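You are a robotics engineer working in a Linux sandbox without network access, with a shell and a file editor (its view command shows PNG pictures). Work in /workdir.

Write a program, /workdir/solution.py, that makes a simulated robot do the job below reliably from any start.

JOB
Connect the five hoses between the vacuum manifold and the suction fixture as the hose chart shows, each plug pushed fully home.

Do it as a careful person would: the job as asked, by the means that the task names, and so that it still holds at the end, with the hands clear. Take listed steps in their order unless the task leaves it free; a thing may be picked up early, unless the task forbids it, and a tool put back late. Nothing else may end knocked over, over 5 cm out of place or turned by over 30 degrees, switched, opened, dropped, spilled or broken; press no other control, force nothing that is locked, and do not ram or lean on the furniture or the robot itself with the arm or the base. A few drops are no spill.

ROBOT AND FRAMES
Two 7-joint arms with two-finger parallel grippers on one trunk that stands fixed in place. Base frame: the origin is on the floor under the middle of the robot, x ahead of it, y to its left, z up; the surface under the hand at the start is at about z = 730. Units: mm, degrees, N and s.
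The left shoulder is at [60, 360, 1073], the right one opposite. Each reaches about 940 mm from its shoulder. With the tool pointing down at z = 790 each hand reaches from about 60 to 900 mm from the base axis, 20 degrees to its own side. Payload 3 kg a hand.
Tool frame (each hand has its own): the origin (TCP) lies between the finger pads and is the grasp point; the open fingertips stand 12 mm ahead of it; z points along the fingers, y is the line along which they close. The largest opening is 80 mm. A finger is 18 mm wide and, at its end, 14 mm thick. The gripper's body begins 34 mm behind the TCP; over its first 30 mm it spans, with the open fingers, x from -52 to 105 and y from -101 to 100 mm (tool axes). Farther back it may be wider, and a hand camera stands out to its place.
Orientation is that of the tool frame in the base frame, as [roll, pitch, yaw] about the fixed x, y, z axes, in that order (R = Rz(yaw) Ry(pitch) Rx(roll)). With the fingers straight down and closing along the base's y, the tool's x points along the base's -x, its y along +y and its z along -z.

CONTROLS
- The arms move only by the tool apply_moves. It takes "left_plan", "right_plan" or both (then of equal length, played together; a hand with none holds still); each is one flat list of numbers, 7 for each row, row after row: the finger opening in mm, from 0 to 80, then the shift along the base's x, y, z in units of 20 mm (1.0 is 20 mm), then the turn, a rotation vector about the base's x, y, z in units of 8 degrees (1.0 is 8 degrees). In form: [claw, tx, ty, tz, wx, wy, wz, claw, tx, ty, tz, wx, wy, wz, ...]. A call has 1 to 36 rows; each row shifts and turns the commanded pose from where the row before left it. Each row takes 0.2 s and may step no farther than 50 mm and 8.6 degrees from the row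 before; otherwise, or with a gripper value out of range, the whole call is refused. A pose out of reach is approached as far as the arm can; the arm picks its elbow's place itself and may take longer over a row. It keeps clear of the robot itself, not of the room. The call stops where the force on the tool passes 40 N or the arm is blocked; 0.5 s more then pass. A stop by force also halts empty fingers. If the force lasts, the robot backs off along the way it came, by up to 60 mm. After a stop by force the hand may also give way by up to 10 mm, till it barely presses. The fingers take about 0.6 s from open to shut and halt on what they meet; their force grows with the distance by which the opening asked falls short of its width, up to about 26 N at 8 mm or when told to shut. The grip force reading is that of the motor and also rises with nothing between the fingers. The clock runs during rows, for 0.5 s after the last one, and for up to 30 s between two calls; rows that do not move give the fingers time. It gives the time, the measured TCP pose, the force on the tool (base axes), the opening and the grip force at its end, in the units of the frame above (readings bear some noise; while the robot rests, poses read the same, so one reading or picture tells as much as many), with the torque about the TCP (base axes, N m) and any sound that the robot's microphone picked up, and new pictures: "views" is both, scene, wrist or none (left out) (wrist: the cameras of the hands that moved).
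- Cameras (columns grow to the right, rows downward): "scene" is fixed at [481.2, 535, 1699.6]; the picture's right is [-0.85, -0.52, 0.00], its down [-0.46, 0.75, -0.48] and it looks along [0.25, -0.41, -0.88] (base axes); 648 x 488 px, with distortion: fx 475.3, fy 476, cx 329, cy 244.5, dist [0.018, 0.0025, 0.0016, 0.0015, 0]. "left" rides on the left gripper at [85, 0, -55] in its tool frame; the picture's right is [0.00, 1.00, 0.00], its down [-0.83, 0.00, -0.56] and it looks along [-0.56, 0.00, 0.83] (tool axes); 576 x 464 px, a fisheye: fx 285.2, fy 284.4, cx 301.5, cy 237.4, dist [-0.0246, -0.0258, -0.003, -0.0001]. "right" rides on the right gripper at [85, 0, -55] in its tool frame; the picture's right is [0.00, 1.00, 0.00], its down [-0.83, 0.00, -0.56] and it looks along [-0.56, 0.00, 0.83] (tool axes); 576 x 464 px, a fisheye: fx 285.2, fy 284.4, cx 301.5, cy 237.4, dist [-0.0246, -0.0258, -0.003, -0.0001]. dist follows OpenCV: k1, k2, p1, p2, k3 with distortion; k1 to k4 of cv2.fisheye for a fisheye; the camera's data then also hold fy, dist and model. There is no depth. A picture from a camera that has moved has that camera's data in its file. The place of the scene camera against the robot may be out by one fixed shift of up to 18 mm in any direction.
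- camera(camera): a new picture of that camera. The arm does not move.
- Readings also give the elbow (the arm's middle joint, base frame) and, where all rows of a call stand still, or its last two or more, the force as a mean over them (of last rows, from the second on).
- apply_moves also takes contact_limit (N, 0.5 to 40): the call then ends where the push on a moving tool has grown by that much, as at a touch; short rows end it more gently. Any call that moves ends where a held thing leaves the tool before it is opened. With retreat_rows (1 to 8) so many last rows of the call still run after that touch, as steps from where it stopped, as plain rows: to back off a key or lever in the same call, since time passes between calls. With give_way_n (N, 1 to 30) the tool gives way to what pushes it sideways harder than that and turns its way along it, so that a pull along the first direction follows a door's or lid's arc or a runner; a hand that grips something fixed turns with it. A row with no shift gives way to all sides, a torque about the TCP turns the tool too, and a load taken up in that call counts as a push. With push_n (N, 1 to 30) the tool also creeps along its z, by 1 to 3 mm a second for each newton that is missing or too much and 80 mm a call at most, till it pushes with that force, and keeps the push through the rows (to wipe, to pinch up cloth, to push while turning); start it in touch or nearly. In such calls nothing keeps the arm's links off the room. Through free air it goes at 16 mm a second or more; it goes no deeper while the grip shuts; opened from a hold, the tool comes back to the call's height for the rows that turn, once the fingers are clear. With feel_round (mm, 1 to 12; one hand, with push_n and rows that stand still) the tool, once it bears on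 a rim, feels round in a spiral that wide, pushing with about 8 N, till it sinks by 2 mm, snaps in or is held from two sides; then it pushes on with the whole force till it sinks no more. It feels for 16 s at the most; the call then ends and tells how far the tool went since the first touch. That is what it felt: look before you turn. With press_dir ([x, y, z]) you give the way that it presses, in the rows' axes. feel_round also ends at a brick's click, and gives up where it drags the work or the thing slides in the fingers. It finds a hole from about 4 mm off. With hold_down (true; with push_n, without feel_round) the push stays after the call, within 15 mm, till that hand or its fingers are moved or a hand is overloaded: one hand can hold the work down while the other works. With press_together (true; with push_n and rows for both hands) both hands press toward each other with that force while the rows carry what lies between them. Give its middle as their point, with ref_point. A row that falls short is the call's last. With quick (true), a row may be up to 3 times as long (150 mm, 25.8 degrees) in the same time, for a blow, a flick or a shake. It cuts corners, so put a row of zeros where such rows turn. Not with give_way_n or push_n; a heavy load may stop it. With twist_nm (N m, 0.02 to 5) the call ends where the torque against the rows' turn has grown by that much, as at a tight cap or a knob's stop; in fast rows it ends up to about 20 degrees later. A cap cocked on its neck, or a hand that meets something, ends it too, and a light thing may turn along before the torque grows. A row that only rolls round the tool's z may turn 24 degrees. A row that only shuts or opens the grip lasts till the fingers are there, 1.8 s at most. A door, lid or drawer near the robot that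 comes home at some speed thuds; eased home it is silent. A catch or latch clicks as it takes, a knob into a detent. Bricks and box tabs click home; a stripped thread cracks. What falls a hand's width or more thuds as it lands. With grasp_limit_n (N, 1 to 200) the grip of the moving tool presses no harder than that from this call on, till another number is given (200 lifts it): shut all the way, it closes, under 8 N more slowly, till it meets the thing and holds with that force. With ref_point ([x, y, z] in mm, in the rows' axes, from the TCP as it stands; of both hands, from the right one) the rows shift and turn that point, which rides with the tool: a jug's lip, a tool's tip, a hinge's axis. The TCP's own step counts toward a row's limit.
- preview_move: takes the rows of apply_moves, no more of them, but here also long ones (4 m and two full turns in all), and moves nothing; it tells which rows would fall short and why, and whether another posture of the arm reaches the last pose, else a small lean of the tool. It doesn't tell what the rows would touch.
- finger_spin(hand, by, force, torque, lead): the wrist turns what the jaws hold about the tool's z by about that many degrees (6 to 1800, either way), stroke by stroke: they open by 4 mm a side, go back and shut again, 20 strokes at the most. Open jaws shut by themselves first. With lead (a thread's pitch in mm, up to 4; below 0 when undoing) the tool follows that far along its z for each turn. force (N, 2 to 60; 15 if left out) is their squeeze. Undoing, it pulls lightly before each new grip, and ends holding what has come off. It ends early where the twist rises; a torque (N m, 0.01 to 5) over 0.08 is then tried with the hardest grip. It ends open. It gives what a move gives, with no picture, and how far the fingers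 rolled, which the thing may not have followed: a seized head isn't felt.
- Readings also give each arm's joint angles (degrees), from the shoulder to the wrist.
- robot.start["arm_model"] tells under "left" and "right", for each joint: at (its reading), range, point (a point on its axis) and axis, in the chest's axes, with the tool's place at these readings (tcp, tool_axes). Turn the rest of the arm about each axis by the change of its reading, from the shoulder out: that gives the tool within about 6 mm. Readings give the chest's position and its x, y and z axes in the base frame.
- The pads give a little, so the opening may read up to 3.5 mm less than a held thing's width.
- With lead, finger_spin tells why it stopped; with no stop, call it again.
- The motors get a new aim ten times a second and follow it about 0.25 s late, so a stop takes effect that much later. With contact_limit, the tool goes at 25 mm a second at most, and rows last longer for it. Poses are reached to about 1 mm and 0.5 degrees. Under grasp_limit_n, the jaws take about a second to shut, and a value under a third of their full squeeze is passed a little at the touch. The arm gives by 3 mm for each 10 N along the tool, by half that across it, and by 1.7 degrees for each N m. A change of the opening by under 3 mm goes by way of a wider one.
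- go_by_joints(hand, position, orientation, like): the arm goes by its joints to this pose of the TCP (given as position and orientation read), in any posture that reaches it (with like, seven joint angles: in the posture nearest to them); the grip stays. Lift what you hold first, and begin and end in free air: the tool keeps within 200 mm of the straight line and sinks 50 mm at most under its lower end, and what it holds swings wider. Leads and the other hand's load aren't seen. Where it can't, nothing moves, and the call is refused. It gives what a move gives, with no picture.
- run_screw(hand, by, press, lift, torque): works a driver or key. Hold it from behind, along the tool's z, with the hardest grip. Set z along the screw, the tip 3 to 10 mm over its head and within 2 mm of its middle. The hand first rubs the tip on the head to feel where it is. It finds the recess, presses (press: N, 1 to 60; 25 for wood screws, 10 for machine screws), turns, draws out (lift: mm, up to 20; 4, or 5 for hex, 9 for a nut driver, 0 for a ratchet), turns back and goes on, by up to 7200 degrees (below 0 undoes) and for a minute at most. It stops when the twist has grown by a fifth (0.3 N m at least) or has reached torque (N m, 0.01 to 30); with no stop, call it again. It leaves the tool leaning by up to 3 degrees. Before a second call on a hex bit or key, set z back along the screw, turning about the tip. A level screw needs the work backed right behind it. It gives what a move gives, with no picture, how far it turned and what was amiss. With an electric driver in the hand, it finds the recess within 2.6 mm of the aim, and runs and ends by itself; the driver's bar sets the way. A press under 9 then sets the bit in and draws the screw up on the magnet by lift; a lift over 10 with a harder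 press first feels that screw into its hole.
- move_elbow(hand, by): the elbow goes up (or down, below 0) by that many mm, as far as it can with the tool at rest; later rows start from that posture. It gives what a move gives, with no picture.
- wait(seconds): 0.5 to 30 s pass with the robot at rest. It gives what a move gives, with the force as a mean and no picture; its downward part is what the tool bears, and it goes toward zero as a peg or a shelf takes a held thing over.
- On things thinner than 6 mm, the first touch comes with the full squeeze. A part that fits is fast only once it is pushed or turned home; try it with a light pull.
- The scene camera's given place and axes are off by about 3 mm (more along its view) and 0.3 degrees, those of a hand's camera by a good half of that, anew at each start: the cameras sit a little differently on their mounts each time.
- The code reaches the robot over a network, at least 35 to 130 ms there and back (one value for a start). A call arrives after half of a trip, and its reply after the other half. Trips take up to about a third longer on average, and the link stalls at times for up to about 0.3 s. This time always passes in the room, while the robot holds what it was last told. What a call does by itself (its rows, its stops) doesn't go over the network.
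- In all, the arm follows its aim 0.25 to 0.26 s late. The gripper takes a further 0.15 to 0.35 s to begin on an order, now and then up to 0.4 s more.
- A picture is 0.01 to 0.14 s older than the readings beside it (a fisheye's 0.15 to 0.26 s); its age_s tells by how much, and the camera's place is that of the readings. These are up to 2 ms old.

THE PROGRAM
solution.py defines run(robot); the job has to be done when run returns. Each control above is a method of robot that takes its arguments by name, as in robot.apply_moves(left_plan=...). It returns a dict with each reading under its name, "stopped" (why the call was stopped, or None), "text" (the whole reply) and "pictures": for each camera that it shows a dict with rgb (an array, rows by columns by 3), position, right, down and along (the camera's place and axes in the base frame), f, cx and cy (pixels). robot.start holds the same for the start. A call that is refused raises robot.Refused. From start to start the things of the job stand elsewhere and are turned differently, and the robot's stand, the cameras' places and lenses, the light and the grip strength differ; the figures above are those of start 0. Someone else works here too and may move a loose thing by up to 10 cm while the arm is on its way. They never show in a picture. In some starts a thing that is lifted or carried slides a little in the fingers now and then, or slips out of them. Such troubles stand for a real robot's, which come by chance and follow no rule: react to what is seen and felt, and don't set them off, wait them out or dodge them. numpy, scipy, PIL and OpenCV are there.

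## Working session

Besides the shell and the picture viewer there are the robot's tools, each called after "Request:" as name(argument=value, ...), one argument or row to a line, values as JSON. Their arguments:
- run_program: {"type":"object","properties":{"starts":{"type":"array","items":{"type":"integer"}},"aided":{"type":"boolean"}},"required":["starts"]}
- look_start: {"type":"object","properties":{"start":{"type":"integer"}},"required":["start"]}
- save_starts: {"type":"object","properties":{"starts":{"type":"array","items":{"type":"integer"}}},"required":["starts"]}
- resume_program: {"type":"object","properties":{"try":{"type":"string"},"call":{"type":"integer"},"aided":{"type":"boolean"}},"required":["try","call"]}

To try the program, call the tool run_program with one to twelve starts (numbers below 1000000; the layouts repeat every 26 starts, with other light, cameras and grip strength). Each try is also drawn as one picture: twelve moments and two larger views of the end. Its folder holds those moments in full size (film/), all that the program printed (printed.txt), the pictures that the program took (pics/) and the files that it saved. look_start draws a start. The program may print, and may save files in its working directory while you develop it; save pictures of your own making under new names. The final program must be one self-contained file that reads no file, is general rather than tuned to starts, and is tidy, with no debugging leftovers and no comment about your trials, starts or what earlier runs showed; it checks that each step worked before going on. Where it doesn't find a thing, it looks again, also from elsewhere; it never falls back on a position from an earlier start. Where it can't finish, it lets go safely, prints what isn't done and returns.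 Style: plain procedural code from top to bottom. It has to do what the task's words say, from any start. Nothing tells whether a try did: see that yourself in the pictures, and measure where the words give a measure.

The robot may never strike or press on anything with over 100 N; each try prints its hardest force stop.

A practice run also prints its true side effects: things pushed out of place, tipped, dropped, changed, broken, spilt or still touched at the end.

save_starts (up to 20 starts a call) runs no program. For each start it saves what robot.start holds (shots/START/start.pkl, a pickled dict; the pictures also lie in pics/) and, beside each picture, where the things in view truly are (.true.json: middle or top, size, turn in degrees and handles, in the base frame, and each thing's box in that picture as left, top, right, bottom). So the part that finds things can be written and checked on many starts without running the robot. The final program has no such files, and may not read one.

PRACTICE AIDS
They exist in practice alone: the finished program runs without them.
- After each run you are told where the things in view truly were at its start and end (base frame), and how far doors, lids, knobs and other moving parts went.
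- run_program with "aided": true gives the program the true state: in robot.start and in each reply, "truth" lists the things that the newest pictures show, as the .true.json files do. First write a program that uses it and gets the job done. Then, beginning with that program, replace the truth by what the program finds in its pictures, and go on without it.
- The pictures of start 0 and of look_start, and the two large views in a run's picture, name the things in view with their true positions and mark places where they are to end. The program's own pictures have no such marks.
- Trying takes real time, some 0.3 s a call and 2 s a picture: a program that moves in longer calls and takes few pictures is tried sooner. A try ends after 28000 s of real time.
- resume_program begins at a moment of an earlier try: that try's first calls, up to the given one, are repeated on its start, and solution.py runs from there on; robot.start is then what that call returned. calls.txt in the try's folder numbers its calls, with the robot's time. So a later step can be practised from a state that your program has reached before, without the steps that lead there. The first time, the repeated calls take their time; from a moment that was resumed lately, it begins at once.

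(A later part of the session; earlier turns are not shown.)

View /workdir/runs/032_start210/film.png

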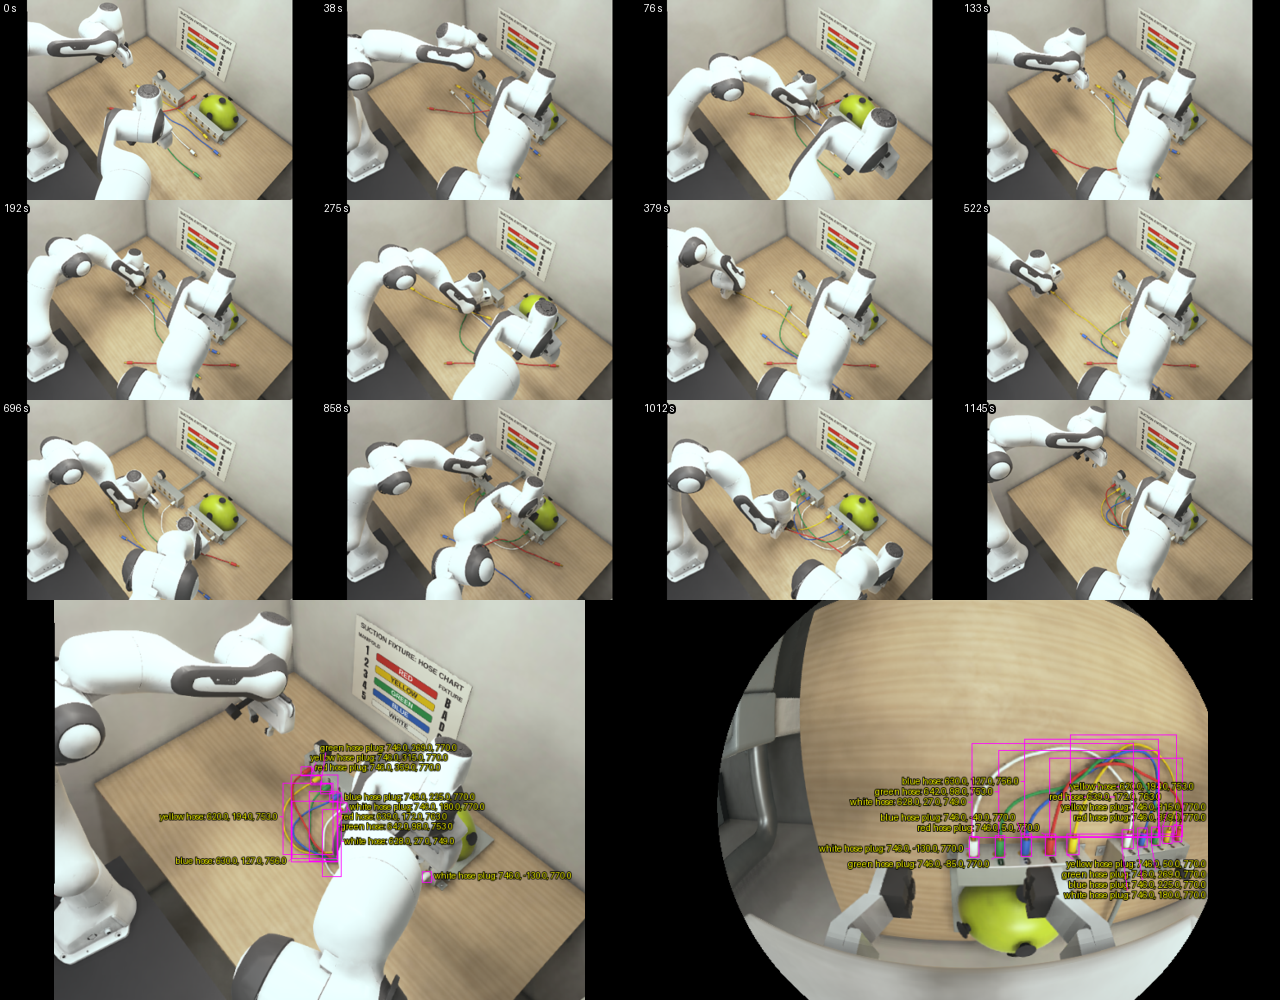

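Request:
run_program(
  starts=[212,213,214,215,216,217,218,219,220,221,222,223],
)

```text
start 212: the program ran to its end; ended at 807 s after 479 calls; force stops 0; side effects: none; picture: runs/033_start212/film.png
truly, at the start (base frame, mm): red hose middle [563.0, 81.0, 736.0]; red hose plug middle [487.0, 338.0, 738.0], turned 19.0 degrees; red hose plug middle [614.0, -183.0, 738.0], turned -172.0 degrees; yellow hose middle [677.0, 147.0, 734.0]; yellow hose plug middle [652.0, 415.0, 738.0], turned 15.0 degrees; yellow hose plug middle [702.0, -121.0, 738.0], turned 70.0 degrees; green hose middle [552.0, 7.0, 734.0]; green hose plug middle [528.0, 274.0, 739.0], turned -156.0 degrees; green hose plug middle [598.0, -258.0, 738.0], turned 11.0 degrees; blue hose middle [734.0, -1.0, 734.0]; blue hose plug middle [760.0, 266.0, 738.0], turned 8.0 degrees; blue hose plug middle [708.0, -269.0, 738.0], turned 6.0 degrees; white hose middle [580.0, 81.0, 735.0]; white hose plug middle [596.0, 345.0, 738.0], turned -172.0 degrees; white hose plug middle [492.0, -169.0, 738.0], turned -38.0 degrees
truly, at the end (base frame, mm): red hose middle [686.0, 82.0, 758.0]; red hose plug middle [796.0, 260.0, 770.0], turned 90.0 degrees; red hose plug middle [796.0, -95.0, 770.0], turned 88.0 degrees; yellow hose middle [668.0, 83.0, 748.0]; yellow hose plug middle [796.0, 215.0, 770.0], turned -88.0 degrees; yellow hose plug middle [796.0, -50.0, 770.0], turned -90.0 degrees; green hose middle [686.0, -8.0, 763.0]; green hose plug middle [796.0, 170.0, 770.0], turned 92.0 degrees; green hose plug middle [796.0, -185.0, 770.0], turned 86.0 degrees; blue hose middle [668.0, -6.0, 749.0]; blue hose plug middle [796.0, 125.0, 770.0], turned -15.0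 degrees; blue hose plug middle [796.0, -140.0, 770.0], turned -93.0 degrees; white hose middle [676.0, -76.0, 755.0]; white hose plug middle [796.0, 80.0, 770.0], turned 91.0 degrees; white hose plug middle [796.0, -230.0, 770.0], turned 87.0 degrees

start 213: the program ran to its end; ended at 617 s after 364 calls; force stops 0; side effects: none; picture: runs/033_start213/film.png
truly, at the start (base frame, mm): red hose middle [566.0, 97.0, 734.0]; red hose plug middle [526.0, 363.0, 738.0], turned 30.0 degrees; red hose plug middle [606.0, -169.0, 738.0], turned 20.0 degrees; yellow hose middle [651.0, 113.0, 734.0]; yellow hose plug middle [620.0, 380.0, 738.0], turned 16.0 degrees; yellow hose plug middle [683.0, -154.0, 738.0], turned 81.0 degrees; green hose middle [483.0, 112.0, 734.0]; green hose plug middle [468.0, 380.0, 738.0], turned 8.0 degrees; green hose plug middle [498.0, -157.0, 738.0], turned 173.0 degrees; blue hose middle [723.0, 22.0, 734.0]; blue hose plug middle [713.0, 290.0, 738.0], turned 16.0 degrees; blue hose plug middle [732.0, -247.0, 738.0], turned 13.0 degrees; white hose middle [627.0, -12.0, 734.0]; white hose plug middle [622.0, 257.0, 738.0], turned 6.0 degrees; white hose plug middle [631.0, -281.0, 738.0], turned 169.0 degrees
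truly, at the end (base frame, mm): red hose middle [686.0, 82.0, 758.0]; red hose plug middle [796.0, 260.0, 770.0], turned -88.0 degrees; red hose plug middle [796.0, -95.0, 770.0], turned -86.0 degrees; yellow hose middle [669.0, 82.0, 748.0]; yellow hose plug middle [796.0, 215.0, 770.0], turned -88.0 degrees; yellow hose plug middle [796.0, -50.0, 770.0], turned -90.0 degrees; green hose middle [685.0, -8.0, 761.0]; green hose plug middle [796.0, 170.0, 770.0], turned -86.0 degrees; green hose plug middle [796.0, -185.0, 770.0], turned -71.0 degrees; blue hose middle [669.0, -9.0, 750.0]; blue hose plug middle [796.0, 125.0, 770.0], turned 90.0 degrees; blue hose plug middle [796.0, -140.0, 770.0], turned 91.0 degrees; white hose middle [675.0, -75.0, 752.0]; white hose plug middle [796.0, 80.0, 770.0], turned -99.0 degrees; white hose plug middle [796.0, -230.0, 770.0], turned 93.0 degrees

start 214: the program ran to its end; ended at 769 s after 426 calls; force stops 0; side effects: none; picture: runs/033_start214/film.png
truly, at the start (base frame, mm): red hose middle [580.0, 78.0, 734.0]; red hose plug middle [547.0, 345.0, 738.0], turned 28.0 degrees; red hose plug middle [613.0, -189.0, 738.0], turned 18.0 degrees; yellow hose middle [774.0, 73.0, 735.0]; yellow hose plug middle [771.0, 341.0, 738.0], turned -176.0 degrees; yellow hose plug middle [744.0, -193.0, 738.0], turned -22.0 degrees; green hose middle [563.0, -33.0, 734.0]; green hose plug middle [537.0, 234.0, 738.0], turned 10.0 degrees; green hose plug middle [588.0, -301.0, 738.0], turned 174.0 degrees; blue hose middle [765.0, -61.0, 734.0]; blue hose plug middle [741.0, 205.0, 738.0], turned 4.0 degrees; blue hose plug middle [792.0, -328.0, 738.0], turned 7.0 degrees; white hose middle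 [693.0, -19.0, 734.0]; white hose plug middle [636.0, 244.0, 738.0], turned 16.0 degrees; white hose plug middle [751.0, -282.0, 738.0], turned -170.0 degrees
truly, at the end (base frame, mm): red hose middle [687.0, 81.0, 756.0]; red hose plug middle [796.0, 260.0, 770.0], turned -89.0 degrees; red hose plug middle [796.0, -95.0, 770.0], turned -89.0 degrees; yellow hose middle [669.0, 83.0, 750.0]; yellow hose plug middle [796.0, 215.0, 770.0], turned 90.0 degrees; yellow hose plug middle [796.0, -50.0, 770.0], turned 90.0 degrees; green hose middle [685.0, -8.0, 760.0]; green hose plug middle [796.0, 170.0, 770.0], turned 102.0 degrees; green hose plug middle [796.0, -185.0, 770.0], turned 86.0 degrees; blue hose middle [669.0, -6.0, 748.0]; blue hose plug middle [796.0, 125.0, 770.0], turned 90.0 degrees; blue hose plug middle [796.0, -140.0, 770.0], turned 90.0 degrees; white hose middle [676.0, -74.0, 752.0]; white hose plug middle [796.0, 80.0, 770.0], turned 85.0 degrees; white hose plug middle [796.0, -230.0, 769.0], turned 99.0 degrees

start 215: the program ran to its end; ended at 724 s after 411 calls; force stops 0; side effects: none; picture: runs/033_start215/film.png
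truly, at the start (base frame, mm): red hose middle [503.0, 159.0, 734.0]; red hose plug middle [505.0, 428.0, 738.0], turned 20.0 degrees; red hose plug middle [500.0, -110.0, 738.0], turned 11.0 degrees; yellow hose middle [642.0, 181.0, 734.0]; yellow hose plug middle [613.0, 447.0, 738.0], turned 149.0 degrees; yellow hose plug middle [676.0, -86.0, 738.0], turned 5.0 degrees; green hose middle [406.0, 184.0, 734.0]; green hose plug middle [360.0, 449.0, 738.0], turned 14.0 degrees; green hose plug middle [451.0, -81.0, 738.0], turned 179.0 degrees; blue hose middle [630.0, 47.0, 737.0]; blue hose plug middle [691.0, 307.0, 738.0], turned -23.0 degrees; blue hose plug middle [612.0, -221.0, 738.0], turned -178.0 degrees; white hose middle [523.0, 86.0, 734.0]; white hose plug middle [521.0, 355.0, 738.0], turned 5.0 degrees; white hose plug middle [525.0, -183.0, 738.0], turned 169.0 degrees
truly, at the end (base frame, mm): red hose middle [585.0, 182.0, 761.0]; red hose plug middle [696.0, 360.0, 770.0], turned -89.0 degrees; red hose plug middle [696.0, 5.0, 770.0], turned -91.0 degrees; yellow hose middle [570.0, 179.0, 752.0]; yellow hose plug middle [696.0, 315.0, 770.0], turned 90.0 degrees; yellow hose plug middle [696.0, 50.0, 770.0], turned 90.0 degrees; green hose middle [586.0, 91.0, 759.0]; green hose plug middle [696.0, 270.0, 770.0], turned -90.0 degrees; green hose plug middle [696.0, -85.0, 770.0], turned 88.0 degrees; blue hose middle [569.0, 90.0, 751.0]; blue hose plug middle [696.0, 225.0, 770.0], turned 90.0 degrees; blue hose plug middle [696.0, -40.0, 770.0], turned 90.0 degrees; white hose middle [575.0, 27.0, 755.0]; white hose plug middle [696.0, 180.0, 770.0], turned 88.0 degrees; white hose plug middle [696.0, -130.0, 770.0], turned 85.0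 degrees

start 216: the program ran to its end; ended at 734 s after 413 calls; force stops 0; side effects: none; picture: runs/033_start216/film.png
truly, at the start (base frame, mm): red hose middle [693.0, 190.0, 734.0]; red hose plug middle [678.0, 458.0, 738.0], turned 25.0 degrees; red hose plug middle [708.0, -79.0, 738.0], turned 14.0 degrees; yellow hose middle [594.0, 140.0, 734.0]; yellow hose plug middle [555.0, 407.0, 738.0], turned 18.0 degrees; yellow hose plug middle [632.0, -126.0, 738.0], turned 75.0 degrees; green hose middle [462.0, 86.0, 734.0]; green hose plug middle [413.0, 351.0, 738.0], turned 15.0 degrees; green hose plug middle [510.0, -178.0, 738.0], turned -180.0 degrees; blue hose middle [725.0, -6.0, 734.0]; blue hose plug middle [714.0, 263.0, 738.0], turned 16.0 degrees; blue hose plug middle [737.0, -274.0, 738.0], turned 14.0 degrees; white hose middle [539.0, 64.0, 734.0]; white hose plug middle [517.0, 332.0, 738.0], turned 9.0 degrees; white hose plug middle [561.0, -204.0, 738.0], turned 174.0 degrees
truly, at the end (base frame, mm): red hose middle [640.0, 131.0, 751.0]; red hose plug middle [746.0, 310.0, 770.0], turned 91.0 degrees; red hose plug middle [746.0, -45.0, 770.0], turned 90.0 degrees; yellow hose middle [619.0, 131.0, 753.0]; yellow hose plug middle [746.0, 265.0, 770.0], turned 91.0 degrees; yellow hose plug middle [746.0, 0.0, 770.0], turned 90.0 degrees; green hose middle [636.0, 42.0, 757.0]; green hose plug middle [746.0, 220.0, 770.0], turned -88.0 degrees; green hose plug middle [746.0, -135.0, 770.0], turned 100.0 degrees; blue hose middle [618.0, 43.0, 755.0]; blue hose plug middle [746.0, 175.0, 770.0], turned -91.0 degrees; blue hose plug middle [746.0, -90.0, 770.0], turned -90.0 degrees; white hose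 middle [626.0, -25.0, 751.0]; white hose plug middle [746.0, 130.0, 770.0], turned 95.0 degrees; white hose plug middle [746.0, -180.0, 770.0], turned -92.0 degrees

start 217: the program ran to its end; ended at 768 s after 441 calls; force stops 0; side effects: none; picture: runs/033_start217/film.png
truly, at the start (base frame, mm): red hose middle [593.0, 182.0, 734.0]; red hose plug middle [570.0, 450.0, 738.0], turned 27.0 degrees; red hose plug middle [617.0, -85.0, 738.0], turned 16.0 degrees; yellow hose middle [643.0, 95.0, 734.0]; yellow hose plug middle [635.0, 364.0, 738.0], turned 12.0 degrees; yellow hose plug middle [650.0, -174.0, 738.0], turned 65.0 degrees; green hose middle [436.0, 106.0, 734.0]; green hose plug middle [421.0, 375.0, 738.0], turned 8.0 degrees; green hose plug middle [450.0, -162.0, 738.0], turned 173.0 degrees; blue hose middle [723.0, 68.0, 734.0]; blue hose plug middle [726.0, 337.0, 738.0], turned 13.0 degrees; blue hose plug middle [721.0, -201.0, 738.0], turned 11.0 degrees; white hose middle [564.0, 87.0, 734.0]; white hose plug middle [537.0, 355.0, 738.0], turned 10.0 degrees; white hose plug middle [590.0, -180.0, 738.0], turned 175.0 degrees
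truly, at the end (base frame, mm): red hose middle [635.0, 134.0, 752.0]; red hose plug middle [746.0, 310.0, 770.0], turned -74.0 degrees; red hose plug middle [746.0, -45.0, 770.0], turned -89.0 degrees; yellow hose middle [627.0, 120.0, 749.0]; yellow hose plug middle [746.0, 265.0, 770.0], turned 91.0 degrees; yellow hose plug middle [746.0, 0.0, 770.0], turned 90.0 degrees; green hose middle [636.0, 42.0, 755.0]; green hose plug middle [746.0, 220.0, 770.0], turned -91.0 degrees; green hose plug middle [746.0, -135.0, 770.0], turned -80.0 degrees; blue hose middle [619.0, 44.0, 754.0]; blue hose plug middle [746.0, 175.0, 770.0], turned -98.0 degrees; blue hose plug middle [746.0, -90.0, 770.0], turned -94.0 degrees; white hose middle [626.0, -24.0, 752.0]; white hose plug middle [746.0, 130.0, 770.0], turned 100.0 degrees; white hose plug middle [746.0, -180.0, 770.0], turned 88.0 degrees

start 218: the program ran to its end; ended at 1280 s after 728 calls; force stops 0; side effects: none; picture: runs/033_start218/film.png
truly, at the start (base frame, mm): red hose middle [482.0, 186.0, 735.0]; red hose plug middle [499.0, 454.0, 738.0], turned -2.0 degrees; red hose plug middle [427.0, -74.0, 738.0], turned 159.0 degrees; yellow hose middle [583.0, 184.0, 734.0]; yellow hose plug middle [567.0, 453.0, 738.0], turned -179.0 degrees; yellow hose plug middle [600.0, -84.0, 738.0], turned 10.0 degrees; green hose middle [470.0, 83.0, 737.0]; green hose plug middle [482.0, 349.0, 738.0], turned 4.0 degrees; green hose plug middle [411.0, -179.0, 738.0], turned 165.0 degrees; blue hose middle [662.0, 191.0, 736.0]; blue hose plug middle [688.0, 457.0, 738.0], turned -1.0 degrees; blue hose plug middle [579.0, -61.0, 739.0], turned 180.0 degrees; white hose middle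 [644.0, 58.0, 734.0]; white hose plug middle [606.0, 324.0, 738.0], turned 7.0 degrees; white hose plug middle [690.0, -206.0, 738.0], turned 35.0 degrees
truly, at the end (base frame, mm): red hose middle [586.0, 183.0, 761.0]; red hose plug middle [696.0, 360.0, 770.0], turned 101.0 degrees; red hose plug middle [696.0, 5.0, 769.0], turned -82.0 degrees; yellow hose middle [568.0, 188.0, 751.0]; yellow hose plug middle [696.0, 315.0, 770.0], turned 67.0 degrees; yellow hose plug middle [696.0, 50.0, 770.0], turned 94.0 degrees; green hose middle [584.0, 92.0, 759.0]; green hose plug middle [696.0, 269.0, 770.0], turned -89.0 degrees; green hose plug middle [696.0, -85.0, 770.0], turned -91.0 degrees; blue hose middle [569.0, 93.0, 748.0]; blue hose plug middle [696.0, 225.0, 770.0], turned 41.0 degrees; blue hose plug middle [696.0, -40.0, 770.0], turned 110.0 degrees; white hose middle [576.0, 23.0, 756.0]; white hose plug middle [696.0, 180.0, 770.0], turned 100.0 degrees; white hose plug middle [696.0, -130.0, 770.0], turned -84.0 degrees

start 219: the program ran to its end; ended at 919 s after 516 calls; force stops 0; side effects: none; picture: runs/033_start219/film.png
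truly, at the start (base frame, mm): red hose middle [589.0, 164.0, 735.0]; red hose plug middle [599.0, 432.0, 738.0], turned 177.0 degrees; red hose plug middle [528.0, -91.0, 738.0], turned -47.0 degrees; yellow hose middle [658.0, 99.0, 734.0]; yellow hose plug middle [661.0, 368.0, 738.0], turned 32.0 degrees; yellow hose plug middle [654.0, -170.0, 738.0], turned 28.0 degrees; green hose middle [420.0, -13.0, 734.0]; green hose plug middle [431.0, 256.0, 738.0], turned 2.0 degrees; green hose plug middle [409.0, -282.0, 738.0], turned 167.0 degrees; blue hose middle [607.0, -9.0, 735.0]; blue hose plug middle [647.0, 253.0, 738.0], turned -28.0 degrees; blue hose plug middle [613.0, -276.0, 738.0], turned -179.0 degrees; white hose middle [539.0, -48.0, 734.0]; white hose plug middle [532.0, 221.0, 738.0], turned 7.0 degrees; white hose plug middle [545.0, -317.0, 738.0], turned 175.0 degrees
truly, at the end (base frame, mm): red hose middle [586.0, 82.0, 751.0]; red hose plug middle [696.0, 260.0, 770.0], turned -89.0 degrees; red hose plug middle [696.0, -95.0, 770.0], turned -90.0 degrees; yellow hose middle [568.0, 81.0, 755.0]; yellow hose plug middle [696.0, 215.0, 770.0], turned 94.0 degrees; yellow hose plug middle [696.0, -50.0, 769.0], turned 80.0 degrees; green hose middle [588.0, -8.0, 748.0]; green hose plug middle [696.0, 170.0, 770.0], turned -89.0 degrees; green hose plug middle [696.0, -185.0, 770.0], turned -90.0 degrees; blue hose middle [569.0, -7.0, 749.0]; blue hose plug middle [696.0, 125.0, 770.0], turned -81.0 degrees; blue hose plug middle [696.0, -140.0, 770.0], turned 91.0 degrees; white hose middle [575.0, -74.0, 753.0]; white hose plug middle [696.0, 80.0, 770.0], turned -89.0 degrees; white hose plug middle [696.0, -230.0, 770.0],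 turned -87.0 degrees

start 220: the program ran to its end; ended at 764 s after 435 calls; force stops 0; side effects: none; picture: runs/033_start220/film.png
truly, at the start (base frame, mm): red hose middle [543.0, 47.0, 734.0]; red hose plug middle [490.0, 311.0, 738.0], turned 110.0 degrees; red hose plug middle [600.0, -216.0, 738.0], turned 30.0 degrees; yellow hose middle [707.0, 56.0, 735.0]; yellow hose plug middle [749.0, 321.0, 738.0], turned 171.0 degrees; yellow hose plug middle [659.0, -209.0, 738.0], turned -12.0 degrees; green hose middle [594.0, -108.0, 734.0]; green hose plug middle [536.0, 155.0, 738.0], turned 16.0 degrees; green hose plug middle [648.0, -372.0, 738.0], turned -171.0 degrees; blue hose middle [723.0, 81.0, 735.0]; blue hose plug middle [682.0, 346.0, 738.0], turned 8.0 degrees; blue hose plug middle [771.0, -184.0, 738.0], turned -169.0 degrees; white hose middle [737.0, -11.0, 734.0]; white hose plug middle [775.0, 255.0, 738.0], turned 167.0 degrees; white hose plug middle [705.0, -278.0, 738.0], turned 1.0 degrees
truly, at the end (base frame, mm): red hose middle [686.0, 81.0, 758.0]; red hose plug middle [796.0, 260.0, 770.0], turned -87.0 degrees; red hose plug middle [796.0, -95.0, 770.0], turned -76.0 degrees; yellow hose middle [669.0, 82.0, 756.0]; yellow hose plug middle [796.0, 215.0, 770.0], turned 94.0 degrees; yellow hose plug middle [796.0, -50.0, 770.0], turned 81.0 degrees; green hose middle [687.0, -8.0, 756.0]; green hose plug middle [796.0, 170.0, 770.0], turned 88.0 degrees; green hose plug middle [796.0, -185.0, 770.0], turned -82.0 degrees; blue hose middle [673.0, -30.0, 748.0]; blue hose plug middle [796.0, 125.0, 770.0], turned -87.0 degrees; blue hose plug middle [796.0, -140.0, 770.0], turned -93.0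 degrees; white hose middle [678.0, -62.0, 751.0]; white hose plug middle [796.0, 80.0, 770.0], turned -91.0 degrees; white hose plug middle [796.0, -230.0, 770.0], turned -91.0 degrees

start 221: the program ran to its end; ended at 723 s after 423 calls; force stops 0; side effects: none; picture: runs/033_start221/film.png
truly, at the start (base frame, mm): red hose middle [492.0, 256.0, 736.0]; red hose plug middle [555.0, 518.0, 738.0], turned 166.0 degrees; red hose plug middle [419.0, -2.0, 738.0], turned -23.0 degrees; yellow hose middle [605.0, 221.0, 734.0]; yellow hose plug middle [597.0, 489.0, 738.0], turned 179.0 degrees; yellow hose plug middle [655.0, -42.0, 738.0], turned 0.0 degrees; green hose middle [444.0, 129.0, 734.0]; green hose plug middle [448.0, 398.0, 738.0], turned 120.0 degrees; green hose plug middle [441.0, -140.0, 738.0], turned 3.0 degrees; blue hose middle [625.0, 149.0, 736.0]; blue hose plug middle [580.0, 412.0, 738.0], turned -2.0 degrees; blue hose plug middle [718.0, -101.0, 739.0], turned -124.0 degrees; white hose middle [641.0, 40.0, 736.0]; white hose plug middle [657.0, 309.0, 738.0], turned 179.0 degrees; white hose plug middle [618.0, -228.0, 738.0], turned -6.0 degrees
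truly, at the end (base frame, mm): red hose middle [636.0, 181.0, 758.0]; red hose plug middle [746.0, 360.0, 770.0], turned 85.0 degrees; red hose plug middle [746.0, 5.0, 770.0], turned -94.0 degrees; yellow hose middle [618.0, 183.0, 750.0]; yellow hose plug middle [746.0, 315.0, 770.0], turned -82.0 degrees; yellow hose plug middle [746.0, 50.0, 770.0], turned 93.0 degrees; green hose middle [636.0, 92.0, 760.0]; green hose plug middle [746.0, 270.0, 770.0], turned -91.0 degrees; green hose plug middle [746.0, -85.0, 770.0], turned -76.0 degrees; blue hose middle [618.0, 94.0, 749.0]; blue hose plug middle [746.0, 225.0, 770.0], turned -88.0 degrees; blue hose plug middle [746.0, -40.0, 770.0], turned -128.0 degrees; white hose middle [627.0, 25.0, 753.0]; white hose plug middle [746.0, 180.0, 770.0], turned 92.0 degrees; white hose plug middle [746.0, -130.0, 770.0], turned 91.0 degrees

start 222: the program ran to its end; ended at 713 s after 410 calls; force stops 0; side effects: none; picture: runs/033_start222/film.png
truly, at the start (base frame, mm): red hose middle [534.0, 156.0, 736.0]; red hose plug middle [501.0, 422.0, 738.0], turned -172.0 degrees; red hose plug middle [616.0, -96.0, 738.0], turned 29.0 degrees; yellow hose middle [625.0, 197.0, 734.0]; yellow hose plug middle [587.0, 462.0, 738.0], turned 151.0 degrees; yellow hose plug middle [688.0, -64.0, 738.0], turned 17.0 degrees; green hose middle [561.0, 88.0, 734.0]; green hose plug middle [574.0, 357.0, 738.0], turned -1.0 degrees; green hose plug middle [544.0, -180.0, 738.0], turned -179.0 degrees; blue hose middle [741.0, 133.0, 734.0]; blue hose plug middle [725.0, 401.0, 738.0], turned 17.0 degrees; blue hose plug middle [757.0, -136.0, 738.0], turned 15.0 degrees; white hose middle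 [672.0, 133.0, 736.0]; white hose plug middle [682.0, 402.0, 739.0], turned -156.0 degrees; white hose plug middle [658.0, -136.0, 738.0], turned -5.0 degrees
truly, at the end (base frame, mm): red hose middle [687.0, 131.0, 758.0]; red hose plug middle [796.0, 310.0, 770.0], turned 91.0 degrees; red hose plug middle [796.0, -45.0, 770.0], turned 90.0 degrees; yellow hose middle [684.0, 104.0, 748.0]; yellow hose plug middle [796.0, 265.0, 770.0], turned 84.0 degrees; yellow hose plug middle [796.0, 0.0, 770.0], turned 93.0 degrees; green hose middle [685.0, 41.0, 760.0]; green hose plug middle [796.0, 220.0, 770.0], turned -86.0 degrees; green hose plug middle [796.0, -135.0, 770.0], turned -95.0 degrees; blue hose middle [675.0, 22.0, 751.0]; blue hose plug middle [796.0, 175.0, 770.0], turned 97.0 degrees; blue hose plug middle [796.0, -90.0, 770.0], turned 86.0 degrees; white hose middle [681.0, -9.0, 756.0]; white hose plug middle [796.0, 130.0, 770.0], turned 90.0 degrees; white hose plug middle [796.0, -180.0, 770.0], turned 90.0 degrees

start 223: the program ran to its end; ended at 758 s after 455 calls; force stops 0; side effects: none; picture: runs/033_start223/film.png
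truly, at the start (base frame, mm): red hose middle [684.0, 126.0, 734.0]; red hose plug middle [655.0, 393.0, 738.0], turned 27.0 degrees; red hose plug middle [714.0, -142.0, 738.0], turned 19.0 degrees; yellow hose middle [785.0, 125.0, 734.0]; yellow hose plug middle [761.0, 392.0, 738.0], turned -178.0 degrees; yellow hose plug middle [773.0, -141.0, 738.0], turned -9.0 degrees; green hose middle [558.0, -13.0, 734.0]; green hose plug middle [515.0, 252.0, 738.0], turned 14.0 degrees; green hose plug middle [600.0, -279.0, 738.0], turned 179.0 degrees; blue hose middle [762.0, -28.0, 735.0]; blue hose plug middle [788.0, 239.0, 739.0], turned -30.0 degrees; blue hose plug middle [748.0, -297.0, 738.0], turned -179.0 degrees; white hose middle [681.0, 35.0, 734.0]; white hose plug middle [650.0, 302.0, 738.0], turned 13.0 degrees; white hose plug middle [711.0, -232.0, 738.0], turned 164.0 degrees
truly, at the end (base frame, mm): red hose middle [685.0, 83.0, 758.0]; red hose plug middle [796.0, 260.0, 770.0], turned -90.0 degrees; red hose plug middle [796.0, -95.0, 770.0], turned -90.0 degrees; yellow hose middle [668.0, 81.0, 748.0]; yellow hose plug middle [796.0, 215.0, 770.0], turned -90.0 degrees; yellow hose plug middle [796.0, -50.0, 770.0], turned -90.0 degrees; green hose middle [686.0, -7.0, 760.0]; green hose plug middle [796.0, 170.0, 770.0], turned 87.0 degrees; green hose plug middle [796.0, -185.0, 770.0], turned 83.0 degrees; blue hose middle [669.0, -7.0, 749.0]; blue hose plug middle [796.0, 125.0, 770.0], turned 87.0 degrees; blue hose plug middle [796.0, -140.0, 770.0], turned 91.0 degrees; white hose middle [676.0, -75.0, 752.0]; white hose plug middle [796.0, 80.0, 770.0], turned 89.0 degrees; white hose plug middle [796.0, -230.0, 770.0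], turned 87.0 degrees
```

```bash
cd /workdir; cmp solution.py old/solution_v6.py && cmp solution.py runs/033_start223/solution.py && echo same; cat runs/033_*/printed.txt | wc -c; ls runs | tail -3
```

```text
same
0
033_start221
033_start222
033_start223
```

Request:
run_program(
  starts=[224,225,1302,1308,1310,1311,1312,52002,52010,777777],
)

```text
start 224: the program ran to its end; ended at 1119 s after 644 calls; force stops 0; side effects: none; picture: runs/034_start224/film.png
truly, at the start (base frame, mm): red hose middle [589.0, 77.0, 735.0]; red hose plug middle [536.0, 339.0, 738.0], turned -166.0 degrees; red hose plug middle [591.0, -189.0, 738.0], turned -24.0 degrees; yellow hose middle [764.0, 84.0, 736.0]; yellow hose plug middle [788.0, 350.0, 738.0], turned -179.0 degrees; yellow hose plug middle [683.0, -169.0, 738.0], turned -44.0 degrees; green hose middle [603.0, -97.0, 734.0]; green hose plug middle [513.0, 156.0, 738.0], turned 138.0 degrees; green hose plug middle [673.0, -356.0, 738.0], turned 10.0 degrees; blue hose middle [711.0, 85.0, 734.0]; blue hose plug middle [749.0, 351.0, 738.0], turned -1.0 degrees; blue hose plug middle [661.0, -179.0, 738.0], turned 162.0 degrees; white hose middle [720.0, -47.0, 735.0]; white hose plug middle [654.0, 212.0, 738.0], turned -172.0 degrees; white hose plug middle [785.0, -307.0, 738.0], turned 8.0 degrees
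truly, at the end (base frame, mm): red hose middle [686.0, 83.0, 752.0]; red hose plug middle [796.0, 260.0, 770.0], turned -89.0 degrees; red hose plug middle [796.0, -95.0, 770.0], turned -90.0 degrees; yellow hose middle [667.0, 78.0, 751.0]; yellow hose plug middle [796.0, 215.0, 770.0], turned -88.0 degrees; yellow hose plug middle [796.0, -50.0, 770.0], turned -91.0 degrees; green hose middle [687.0, -7.0, 762.0]; green hose plug middle [796.0, 170.0, 770.0], turned -96.0 degrees; green hose plug middle [796.0, -185.0, 770.0], turned -86.0 degrees; blue hose middle [669.0, -9.0, 747.0]; blue hose plug middle [796.0, 125.0, 770.0], turned 77.0 degrees; blue hose plug middle [796.0, -140.0, 770.0], turned 98.0 degrees; white hose middle [676.0, -68.0, 757.0]; white hose plug middle [796.0, 80.0, 770.0], turned -90.0 degrees; white hose plug middle [796.0, -230.0, 770.0], turned -91.0 degrees

start 225: the program ran to its end; ended at 727 s after 423 calls; force stops 0; side effects: none; picture: runs/034_start225/film.png
truly, at the start (base frame, mm): red hose middle [531.0, 133.0, 734.0]; red hose plug middle [582.0, 397.0, 738.0], turned 164.0 degrees; red hose plug middle [479.0, -130.0, 738.0], turned 137.0 degrees; yellow hose middle [784.0, 106.0, 734.0]; yellow hose plug middle [804.0, 374.0, 738.0], turned 6.0 degrees; yellow hose plug middle [764.0, -163.0, 738.0], turned 63.0 degrees; green hose middle [546.0, -6.0, 736.0]; green hose plug middle [479.0, 253.0, 738.0], turned -152.0 degrees; green hose plug middle [584.0, -272.0, 738.0], turned 8.0 degrees; blue hose middle [614.0, 95.0, 734.0]; blue hose plug middle [647.0, 362.0, 738.0], turned -1.0 degrees; blue hose plug middle [595.0, -173.0, 738.0], turned 164.0 degrees; white hose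 middle [707.0, 65.0, 734.0]; white hose plug middle [760.0, 328.0, 738.0], turned -7.0 degrees; white hose plug middle [653.0, -199.0, 738.0], turned 158.0 degrees
truly, at the end (base frame, mm): red hose middle [685.0, 81.0, 762.0]; red hose plug middle [796.0, 260.0, 770.0], turned -95.0 degrees; red hose plug middle [796.0, -95.0, 770.0], turned -82.0 degrees; yellow hose middle [668.0, 83.0, 748.0]; yellow hose plug middle [796.0, 215.0, 770.0], turned -89.0 degrees; yellow hose plug middle [796.0, -50.0, 770.0], turned -91.0 degrees; green hose middle [687.0, -9.0, 758.0]; green hose plug middle [796.0, 170.0, 770.0], turned 91.0 degrees; green hose plug middle [796.0, -185.0, 770.0], turned 89.0 degrees; blue hose middle [669.0, -3.0, 749.0]; blue hose plug middle [796.0, 125.0, 770.0], turned 83.0 degrees; blue hose plug middle [796.0, -140.0, 770.0], turned 100.0 degrees; white hose middle [674.0, -73.0, 755.0]; white hose plug middle [796.0, 80.0, 770.0], turned -89.0 degrees; white hose plug middle [796.0, -230.0, 770.0], turned -90.0 degrees

start 1302: the program ran to its end; ended at 880 s after 519 calls; force stops 0; side effects: none; picture: runs/034_start1302/film.png
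truly, at the start (base frame, mm): red hose middle [645.0, 231.0, 741.0]; red hose plug middle [455.0, 412.0, 738.0], turned 35.0 degrees; red hose plug middle [885.0, 145.0, 738.0], turned -88.0 degrees; yellow hose middle [731.0, 175.0, 734.0]; yellow hose plug middle [682.0, 439.0, 738.0], turned 32.0 degrees; yellow hose plug middle [737.0, -92.0, 738.0], turned 3.0 degrees; green hose middle [564.0, 51.0, 735.0]; green hose plug middle [676.0, 287.0, 746.0], turned -32.0 degrees; green hose plug middle [545.0, -210.0, 738.0], turned -172.0 degrees; blue hose middle [686.0, 74.0, 734.0]; blue hose plug middle [677.0, 342.0, 738.0], turned 20.0 degrees; blue hose plug middle [710.0, -193.0, 738.0], turned 7.0 degrees; white hose middle [622.0, 158.0, 734.0]; white hose plug middle [625.0, 427.0, 738.0], turned 5.0 degrees; white hose plug middle [617.0, -111.0, 738.0], turned 168.0 degrees
truly, at the end (base frame, mm): red hose middle [636.0, 182.0, 760.0]; red hose plug middle [746.0, 360.0, 770.0], turned 90.0 degrees; red hose plug middle [746.0, 5.0, 770.0], turned 86.0 degrees; yellow hose middle [619.0, 182.0, 751.0]; yellow hose plug middle [746.0, 315.0, 770.0], turned 91.0 degrees; yellow hose plug middle [746.0, 50.0, 770.0], turned 89.0 degrees; green hose middle [637.0, 91.0, 756.0]; green hose plug middle [746.0, 270.0, 770.0], turned -90.0 degrees; green hose plug middle [746.0, -85.0, 770.0], turned 174.0 degrees; blue hose middle [617.0, 95.0, 758.0]; blue hose plug middle [746.0, 225.0, 770.0], turned 95.0 degrees; blue hose plug middle [746.0, -40.0, 770.0], turned 86.0 degrees; white hose middle [626.0, 25.0, 751.0]; white hose plug middle [746.0, 180.0, 770.0], turned 88.0 degrees; white hose plug middle [746.0, -130.0, 770.0], turned 82.0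 degrees

start 1308: the program ran to its end; ended at 952 s after 544 calls; force stops 0; side effects: none; picture: runs/034_start1308/film.png
truly, at the start (base frame, mm): red hose middle [693.0, 190.0, 734.0]; red hose plug middle [678.0, 458.0, 738.0], turned 25.0 degrees; red hose plug middle [708.0, -79.0, 738.0], turned 14.0 degrees; yellow hose middle [594.0, 140.0, 734.0]; yellow hose plug middle [555.0, 407.0, 738.0], turned 18.0 degrees; yellow hose plug middle [632.0, -126.0, 738.0], turned 75.0 degrees; green hose middle [462.0, 86.0, 734.0]; green hose plug middle [413.0, 351.0, 738.0], turned 15.0 degrees; green hose plug middle [510.0, -178.0, 738.0], turned -180.0 degrees; blue hose middle [725.0, -6.0, 734.0]; blue hose plug middle [714.0, 263.0, 738.0], turned 16.0 degrees; blue hose plug middle [737.0, -274.0, 738.0], turned 14.0 degrees; white hose middle [539.0, 64.0, 734.0]; white hose plug middle [517.0, 332.0, 738.0], turned 9.0 degrees; white hose plug middle [561.0, -204.0, 738.0], turned 174.0 degrees
truly, at the end (base frame, mm): red hose middle [638.0, 132.0, 760.0]; red hose plug middle [746.0, 310.0, 770.0], turned 91.0 degrees; red hose plug middle [746.0, -45.0, 770.0], turned 89.0 degrees; yellow hose middle [619.0, 131.0, 754.0]; yellow hose plug middle [746.0, 265.0, 770.0], turned 91.0 degrees; yellow hose plug middle [746.0, 0.0, 770.0], turned 90.0 degrees; green hose middle [636.0, 42.0, 761.0]; green hose plug middle [746.0, 220.0, 770.0], turned -89.0 degrees; green hose plug middle [746.0, -135.0, 770.0], turned 91.0 degrees; blue hose middle [619.0, 43.0, 749.0]; blue hose plug middle [746.0, 175.0, 770.0], turned -91.0 degrees; blue hose plug middle [746.0, -90.0, 770.0], turned 93.0 degrees; white hose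 middle [625.0, -23.0, 754.0]; white hose plug middle [746.0, 130.0, 770.0], turned -83.0 degrees; white hose plug middle [746.0, -180.0, 770.0], turned 83.0 degrees

start 1310: the program ran to its end; ended at 1710 s after 950 calls; force stops 0; side effects: none; picture: runs/034_start1310/film.png
truly, at the start (base frame, mm): red hose middle [482.0, 186.0, 735.0]; red hose plug middle [499.0, 454.0, 738.0], turned -2.0 degrees; red hose plug middle [427.0, -74.0, 738.0], turned 159.0 degrees; yellow hose middle [583.0, 184.0, 734.0]; yellow hose plug middle [567.0, 453.0, 738.0], turned -179.0 degrees; yellow hose plug middle [600.0, -84.0, 738.0], turned 10.0 degrees; green hose middle [470.0, 83.0, 737.0]; green hose plug middle [482.0, 349.0, 738.0], turned 4.0 degrees; green hose plug middle [411.0, -179.0, 738.0], turned 165.0 degrees; blue hose middle [662.0, 191.0, 736.0]; blue hose plug middle [687.0, 457.0, 738.0], turned -1.0 degrees; blue hose plug middle [579.0, -61.0, 739.0], turned 180.0 degrees; white hose middle [644.0, 59.0, 734.0]; white hose plug middle [606.0, 324.0, 738.0], turned 7.0 degrees; white hose plug middle [690.0, -206.0, 738.0], turned 35.0 degrees
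truly, at the end (base frame, mm): red hose middle [584.0, 179.0, 755.0]; red hose plug middle [696.0, 360.0, 770.0], turned -82.0 degrees; red hose plug middle [696.0, 5.0, 770.0], turned 89.0 degrees; yellow hose middle [574.0, 186.0, 754.0]; yellow hose plug middle [696.0, 315.0, 770.0], turned -88.0 degrees; yellow hose plug middle [696.0, 50.0, 770.0], turned 94.0 degrees; green hose middle [587.0, 87.0, 759.0]; green hose plug middle [696.0, 270.0, 770.0], turned 88.0 degrees; green hose plug middle [695.0, -85.0, 770.0], turned -78.0 degrees; blue hose middle [569.0, 95.0, 747.0]; blue hose plug middle [696.0, 225.0, 770.0], turned 73.0 degrees; blue hose plug middle [696.0, -40.0, 770.0], turned -121.0 degrees; white hose middle [575.0, 29.0, 754.0]; white hose plug middle [696.0, 180.0, 770.0], turned -90.0 degrees; white hose plug middle [696.0, -130.0, 770.0], turned -90.0 degrees

start 1311: the program ran to its end; ended at 824 s after 469 calls; force stops 0; side effects: none; picture: runs/034_start1311/film.png
truly, at the start (base frame, mm): red hose middle [589.0, 165.0, 735.0]; red hose plug middle [599.0, 432.0, 738.0], turned 177.0 degrees; red hose plug middle [528.0, -91.0, 738.0], turned -47.0 degrees; yellow hose middle [658.0, 99.0, 734.0]; yellow hose plug middle [661.0, 368.0, 738.0], turned 32.0 degrees; yellow hose plug middle [654.0, -170.0, 738.0], turned 28.0 degrees; green hose middle [420.0, -13.0, 734.0]; green hose plug middle [431.0, 256.0, 738.0], turned 2.0 degrees; green hose plug middle [409.0, -282.0, 738.0], turned 167.0 degrees; blue hose middle [607.0, -9.0, 735.0]; blue hose plug middle [647.0, 253.0, 738.0], turned -28.0 degrees; blue hose plug middle [613.0, -276.0, 738.0], turned -179.0 degrees; white hose middle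 [539.0, -48.0, 734.0]; white hose plug middle [532.0, 221.0, 738.0], turned 7.0 degrees; white hose plug middle [545.0, -317.0, 738.0], turned 175.0 degrees
truly, at the end (base frame, mm): red hose middle [585.0, 83.0, 762.0]; red hose plug middle [696.0, 260.0, 770.0], turned -92.0 degrees; red hose plug middle [696.0, -95.0, 770.0], turned -89.0 degrees; yellow hose middle [569.0, 81.0, 752.0]; yellow hose plug middle [696.0, 215.0, 770.0], turned 94.0 degrees; yellow hose plug middle [696.0, -50.0, 770.0], turned 84.0 degrees; green hose middle [586.0, -6.0, 760.0]; green hose plug middle [696.0, 170.0, 770.0], turned -93.0 degrees; green hose plug middle [696.0, -185.0, 770.0], turned -71.0 degrees; blue hose middle [568.0, -9.0, 752.0]; blue hose plug middle [696.0, 125.0, 770.0], turned -115.0 degrees; blue hose plug middle [696.0, -140.0, 770.0], turned -84.0 degrees; white hose middle [575.0, -75.0, 753.0]; white hose plug middle [696.0, 80.0, 770.0], turned -89.0 degrees; white hose plug middle [696.0, -230.0, 770.0], turned -92.0 degrees

start 1312: the program ran to its end; ended at 812 s after 442 calls; force stops 0; side effects: none; picture: runs/034_start1312/film.png
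truly, at the start (base frame, mm): red hose middle [543.0, 47.0, 734.0]; red hose plug middle [490.0, 311.0, 738.0], turned 110.0 degrees; red hose plug middle [600.0, -216.0, 738.0], turned 30.0 degrees; yellow hose middle [707.0, 55.0, 735.0]; yellow hose plug middle [749.0, 321.0, 738.0], turned 171.0 degrees; yellow hose plug middle [659.0, -209.0, 738.0], turned -12.0 degrees; green hose middle [594.0, -108.0, 734.0]; green hose plug middle [536.0, 155.0, 738.0], turned 16.0 degrees; green hose plug middle [648.0, -372.0, 738.0], turned -171.0 degrees; blue hose middle [723.0, 80.0, 735.0]; blue hose plug middle [682.0, 346.0, 738.0], turned 8.0 degrees; blue hose plug middle [771.0, -184.0, 738.0], turned -169.0 degrees; white hose middle [737.0, -11.0, 734.0]; white hose plug middle [775.0, 255.0, 738.0], turned 167.0 degrees; white hose plug middle [705.0, -278.0, 738.0], turned 1.0 degrees
truly, at the end (base frame, mm): red hose middle [685.0, 81.0, 759.0]; red hose plug middle [796.0, 260.0, 770.0], turned -88.0 degrees; red hose plug middle [796.0, -95.0, 770.0], turned 96.0 degrees; yellow hose middle [668.0, 81.0, 757.0]; yellow hose plug middle [796.0, 215.0, 770.0], turned -113.0 degrees; yellow hose plug middle [796.0, -50.0, 770.0], turned -86.0 degrees; green hose middle [687.0, -9.0, 757.0]; green hose plug middle [796.0, 170.0, 770.0], turned -83.0 degrees; green hose plug middle [796.0, -185.0, 770.0], turned -107.0 degrees; blue hose middle [672.0, -30.0, 749.0]; blue hose plug middle [796.0, 125.0, 770.0], turned -87.0 degrees; blue hose plug middle [796.0, -140.0, 770.0], turned -95.0 degrees; white hose middle [677.0, -62.0, 753.0]; white hose plug middle [796.0, 80.0, 770.0], turned -90.0 degrees; white hose plug middle [796.0, -230.0, 770.0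], turned -90.0 degrees

start 52002: the program ran to its end; ended at 947 s after 546 calls; force stops 0; side effects: none; picture: runs/034_start52002/film.png
truly, at the start (base frame, mm): red hose middle [645.0, 231.0, 741.0]; red hose plug middle [455.0, 412.0, 738.0], turned 35.0 degrees; red hose plug middle [885.0, 145.0, 738.0], turned -88.0 degrees; yellow hose middle [731.0, 175.0, 734.0]; yellow hose plug middle [682.0, 439.0, 738.0], turned 32.0 degrees; yellow hose plug middle [737.0, -92.0, 738.0], turned 3.0 degrees; green hose middle [564.0, 51.0, 735.0]; green hose plug middle [676.0, 287.0, 746.0], turned -32.0 degrees; green hose plug middle [545.0, -210.0, 738.0], turned -172.0 degrees; blue hose middle [686.0, 74.0, 734.0]; blue hose plug middle [677.0, 342.0, 738.0], turned 20.0 degrees; blue hose plug middle [710.0, -193.0, 738.0], turned 7.0 degrees; white hose middle [622.0, 158.0, 734.0]; white hose plug middle [625.0, 427.0, 738.0], turned 5.0 degrees; white hose plug middle [617.0, -111.0, 738.0], turned 168.0 degrees
truly, at the end (base frame, mm): red hose middle [634.0, 185.0, 760.0]; red hose plug middle [746.0, 360.0, 770.0], turned -86.0 degrees; red hose plug middle [746.0, 5.0, 770.0], turned 89.0 degrees; yellow hose middle [623.0, 178.0, 755.0]; yellow hose plug middle [746.0, 315.0, 770.0], turned 90.0 degrees; yellow hose plug middle [746.0, 50.0, 770.0], turned 90.0 degrees; green hose middle [635.0, 93.0, 762.0]; green hose plug middle [746.0, 270.0, 770.0], turned -117.0 degrees; green hose plug middle [746.0, -85.0, 770.0], turned -87.0 degrees; blue hose middle [618.0, 90.0, 751.0]; blue hose plug middle [746.0, 225.0, 770.0], turned -90.0 degrees; blue hose plug middle [746.0, -40.0, 770.0], turned -90.0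 degrees; white hose middle [626.0, 24.0, 758.0]; white hose plug middle [746.0, 180.0, 770.0], turned 91.0 degrees; white hose plug middle [746.0, -130.0, 770.0], turned 89.0 degrees

start 52010: the program ran to its end; ended at 1232 s after 713 calls; force stops 0; side effects: none; picture: runs/034_start52010/film.png
truly, at the start (base frame, mm): red hose middle [482.0, 186.0, 735.0]; red hose plug middle [499.0, 454.0, 738.0], turned -2.0 degrees; red hose plug middle [427.0, -74.0, 738.0], turned 159.0 degrees; yellow hose middle [583.0, 184.0, 734.0]; yellow hose plug middle [567.0, 453.0, 738.0], turned -179.0 degrees; yellow hose plug middle [600.0, -84.0, 738.0], turned 10.0 degrees; green hose middle [470.0, 83.0, 737.0]; green hose plug middle [482.0, 349.0, 738.0], turned 4.0 degrees; green hose plug middle [411.0, -179.0, 738.0], turned 165.0 degrees; blue hose middle [662.0, 191.0, 736.0]; blue hose plug middle [687.0, 457.0, 738.0], turned -1.0 degrees; blue hose plug middle [579.0, -61.0, 739.0], turned 180.0 degrees; white hose middle [644.0, 59.0, 734.0]; white hose plug middle [606.0, 324.0, 738.0], turned 7.0 degrees; white hose plug middle [690.0, -206.0, 738.0], turned 35.0 degrees
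truly, at the end (base frame, mm): red hose middle [586.0, 180.0, 759.0]; red hose plug middle [696.0, 360.0, 770.0], turned -39.0 degrees; red hose plug middle [696.0, 5.0, 770.0], turned 87.0 degrees; yellow hose middle [568.0, 181.0, 749.0]; yellow hose plug middle [696.0, 315.0, 770.0], turned -78.0 degrees; yellow hose plug middle [696.0, 50.0, 770.0], turned 92.0 degrees; green hose middle [586.0, 94.0, 760.0]; green hose plug middle [696.0, 270.0, 770.0], turned 91.0 degrees; green hose plug middle [696.0, -85.0, 770.0], turned -85.0 degrees; blue hose middle [569.0, 94.0, 748.0]; blue hose plug middle [696.0, 225.0, 770.0], turned -82.0 degrees; blue hose plug middle [696.0, -40.0, 770.0], turned 97.0 degrees; white hose middle [574.0, 23.0, 755.0]; white hose plug middle [696.0, 180.0, 770.0], turned -90.0 degrees; white hose plug middle [696.0, -130.0, 770.0], turned -91.0 degrees

start 777777: the program ran to its end; ended at 851 s after 490 calls; force stops 0; side effects: none; picture: runs/034_start777777/film.png
truly, at the start (base frame, mm): red hose middle [492.0, 256.0, 736.0]; red hose plug middle [555.0, 518.0, 738.0], turned 166.0 degrees; red hose plug middle [419.0, -2.0, 738.0], turned -23.0 degrees; yellow hose middle [606.0, 221.0, 734.0]; yellow hose plug middle [597.0, 489.0, 738.0], turned 178.0 degrees; yellow hose plug middle [655.0, -42.0, 738.0], turned 0.0 degrees; green hose middle [444.0, 129.0, 734.0]; green hose plug middle [448.0, 398.0, 738.0], turned 120.0 degrees; green hose plug middle [441.0, -141.0, 738.0], turned 3.0 degrees; blue hose middle [625.0, 149.0, 736.0]; blue hose plug middle [581.0, 412.0, 738.0], turned -2.0 degrees; blue hose plug middle [718.0, -101.0, 739.0], turned -124.0 degrees; white hose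 middle [641.0, 40.0, 736.0]; white hose plug middle [657.0, 308.0, 738.0], turned 179.0 degrees; white hose plug middle [618.0, -228.0, 738.0], turned -6.0 degrees
truly, at the end (base frame, mm): red hose middle [636.0, 181.0, 758.0]; red hose plug middle [746.0, 360.0, 770.0], turned -88.0 degrees; red hose plug middle [746.0, 5.0, 770.0], turned -90.0 degrees; yellow hose middle [618.0, 184.0, 750.0]; yellow hose plug middle [746.0, 315.0, 770.0], turned -84.0 degrees; yellow hose plug middle [746.0, 50.0, 770.0], turned -86.0 degrees; green hose middle [636.0, 92.0, 760.0]; green hose plug middle [746.0, 270.0, 770.0], turned -94.0 degrees; green hose plug middle [746.0, -85.0, 770.0], turned -89.0 degrees; blue hose middle [618.0, 95.0, 749.0]; blue hose plug middle [746.0, 225.0, 770.0], turned -86.0 degrees; blue hose plug middle [746.0, -40.0, 770.0], turned 74.0 degrees; white hose middle [627.0, 25.0, 753.0]; white hose plug middle [746.0, 180.0, 770.0], turned 92.0 degrees; white hose plug middle [746.0, -130.0, 770.0], turned 91.0 degrees
```

```bash
cd /workdir; cmp solution.py runs/034_start1310/solution.py && echo same; cat runs/034_*/printed.txt | wc -c; ls runs/034_start1310/pics | tail -8; tail -22 runs/034_start1310/calls.txt | cut -c1-220; f=$(ls runs/034_start1310/pics/*right.json | tail -1); cat $f | head -c 900
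```

```text
same
0
985_left.json
985_left.png
986_right.json
986_right.png
989_left.json
989_left.png
991_left.json
991_left.png
929 1664.8 s apply_moves
930 1666.0 s apply_moves
931 1666.9 s apply_moves
932 1671.9 s apply_moves
933 1673.7 s apply_moves
934 1675.6 s apply_moves
935 1677.0 s apply_moves
936 1682.5 s apply_moves
937 1684.2 s apply_moves
938 1685.8 s apply_moves
939 1686.9 s apply_moves
940 1688.1 s apply_moves
941 1690.2 s go_by_joints
942 1694.4 s go_by_joints
943 1699.0 s go_by_joints
944 1701.4 s go_by_joints
945 1703.1 s apply_moves
946 1703.2 s camera
947 1703.4 s camera
948 1706.4 s go_by_joints
949 1709.2 s go_by_joints
950 1710.2 s apply_moves
{"position": [348.7, -93.3, 1115.9], "right": [0.008, 1.0, -0.0058], "down": [0.9448, -0.0057, 0.3274], "along": [0.3273, -0.0081, -0.9449], "f": 285.2, "cx": 301.5, "cy": 237.4, "fy": 284.4, "dist": [-0.0246, -0.0258, -0.003, -0.0001], "model": "fisheye", "age_s": 0.238}
```

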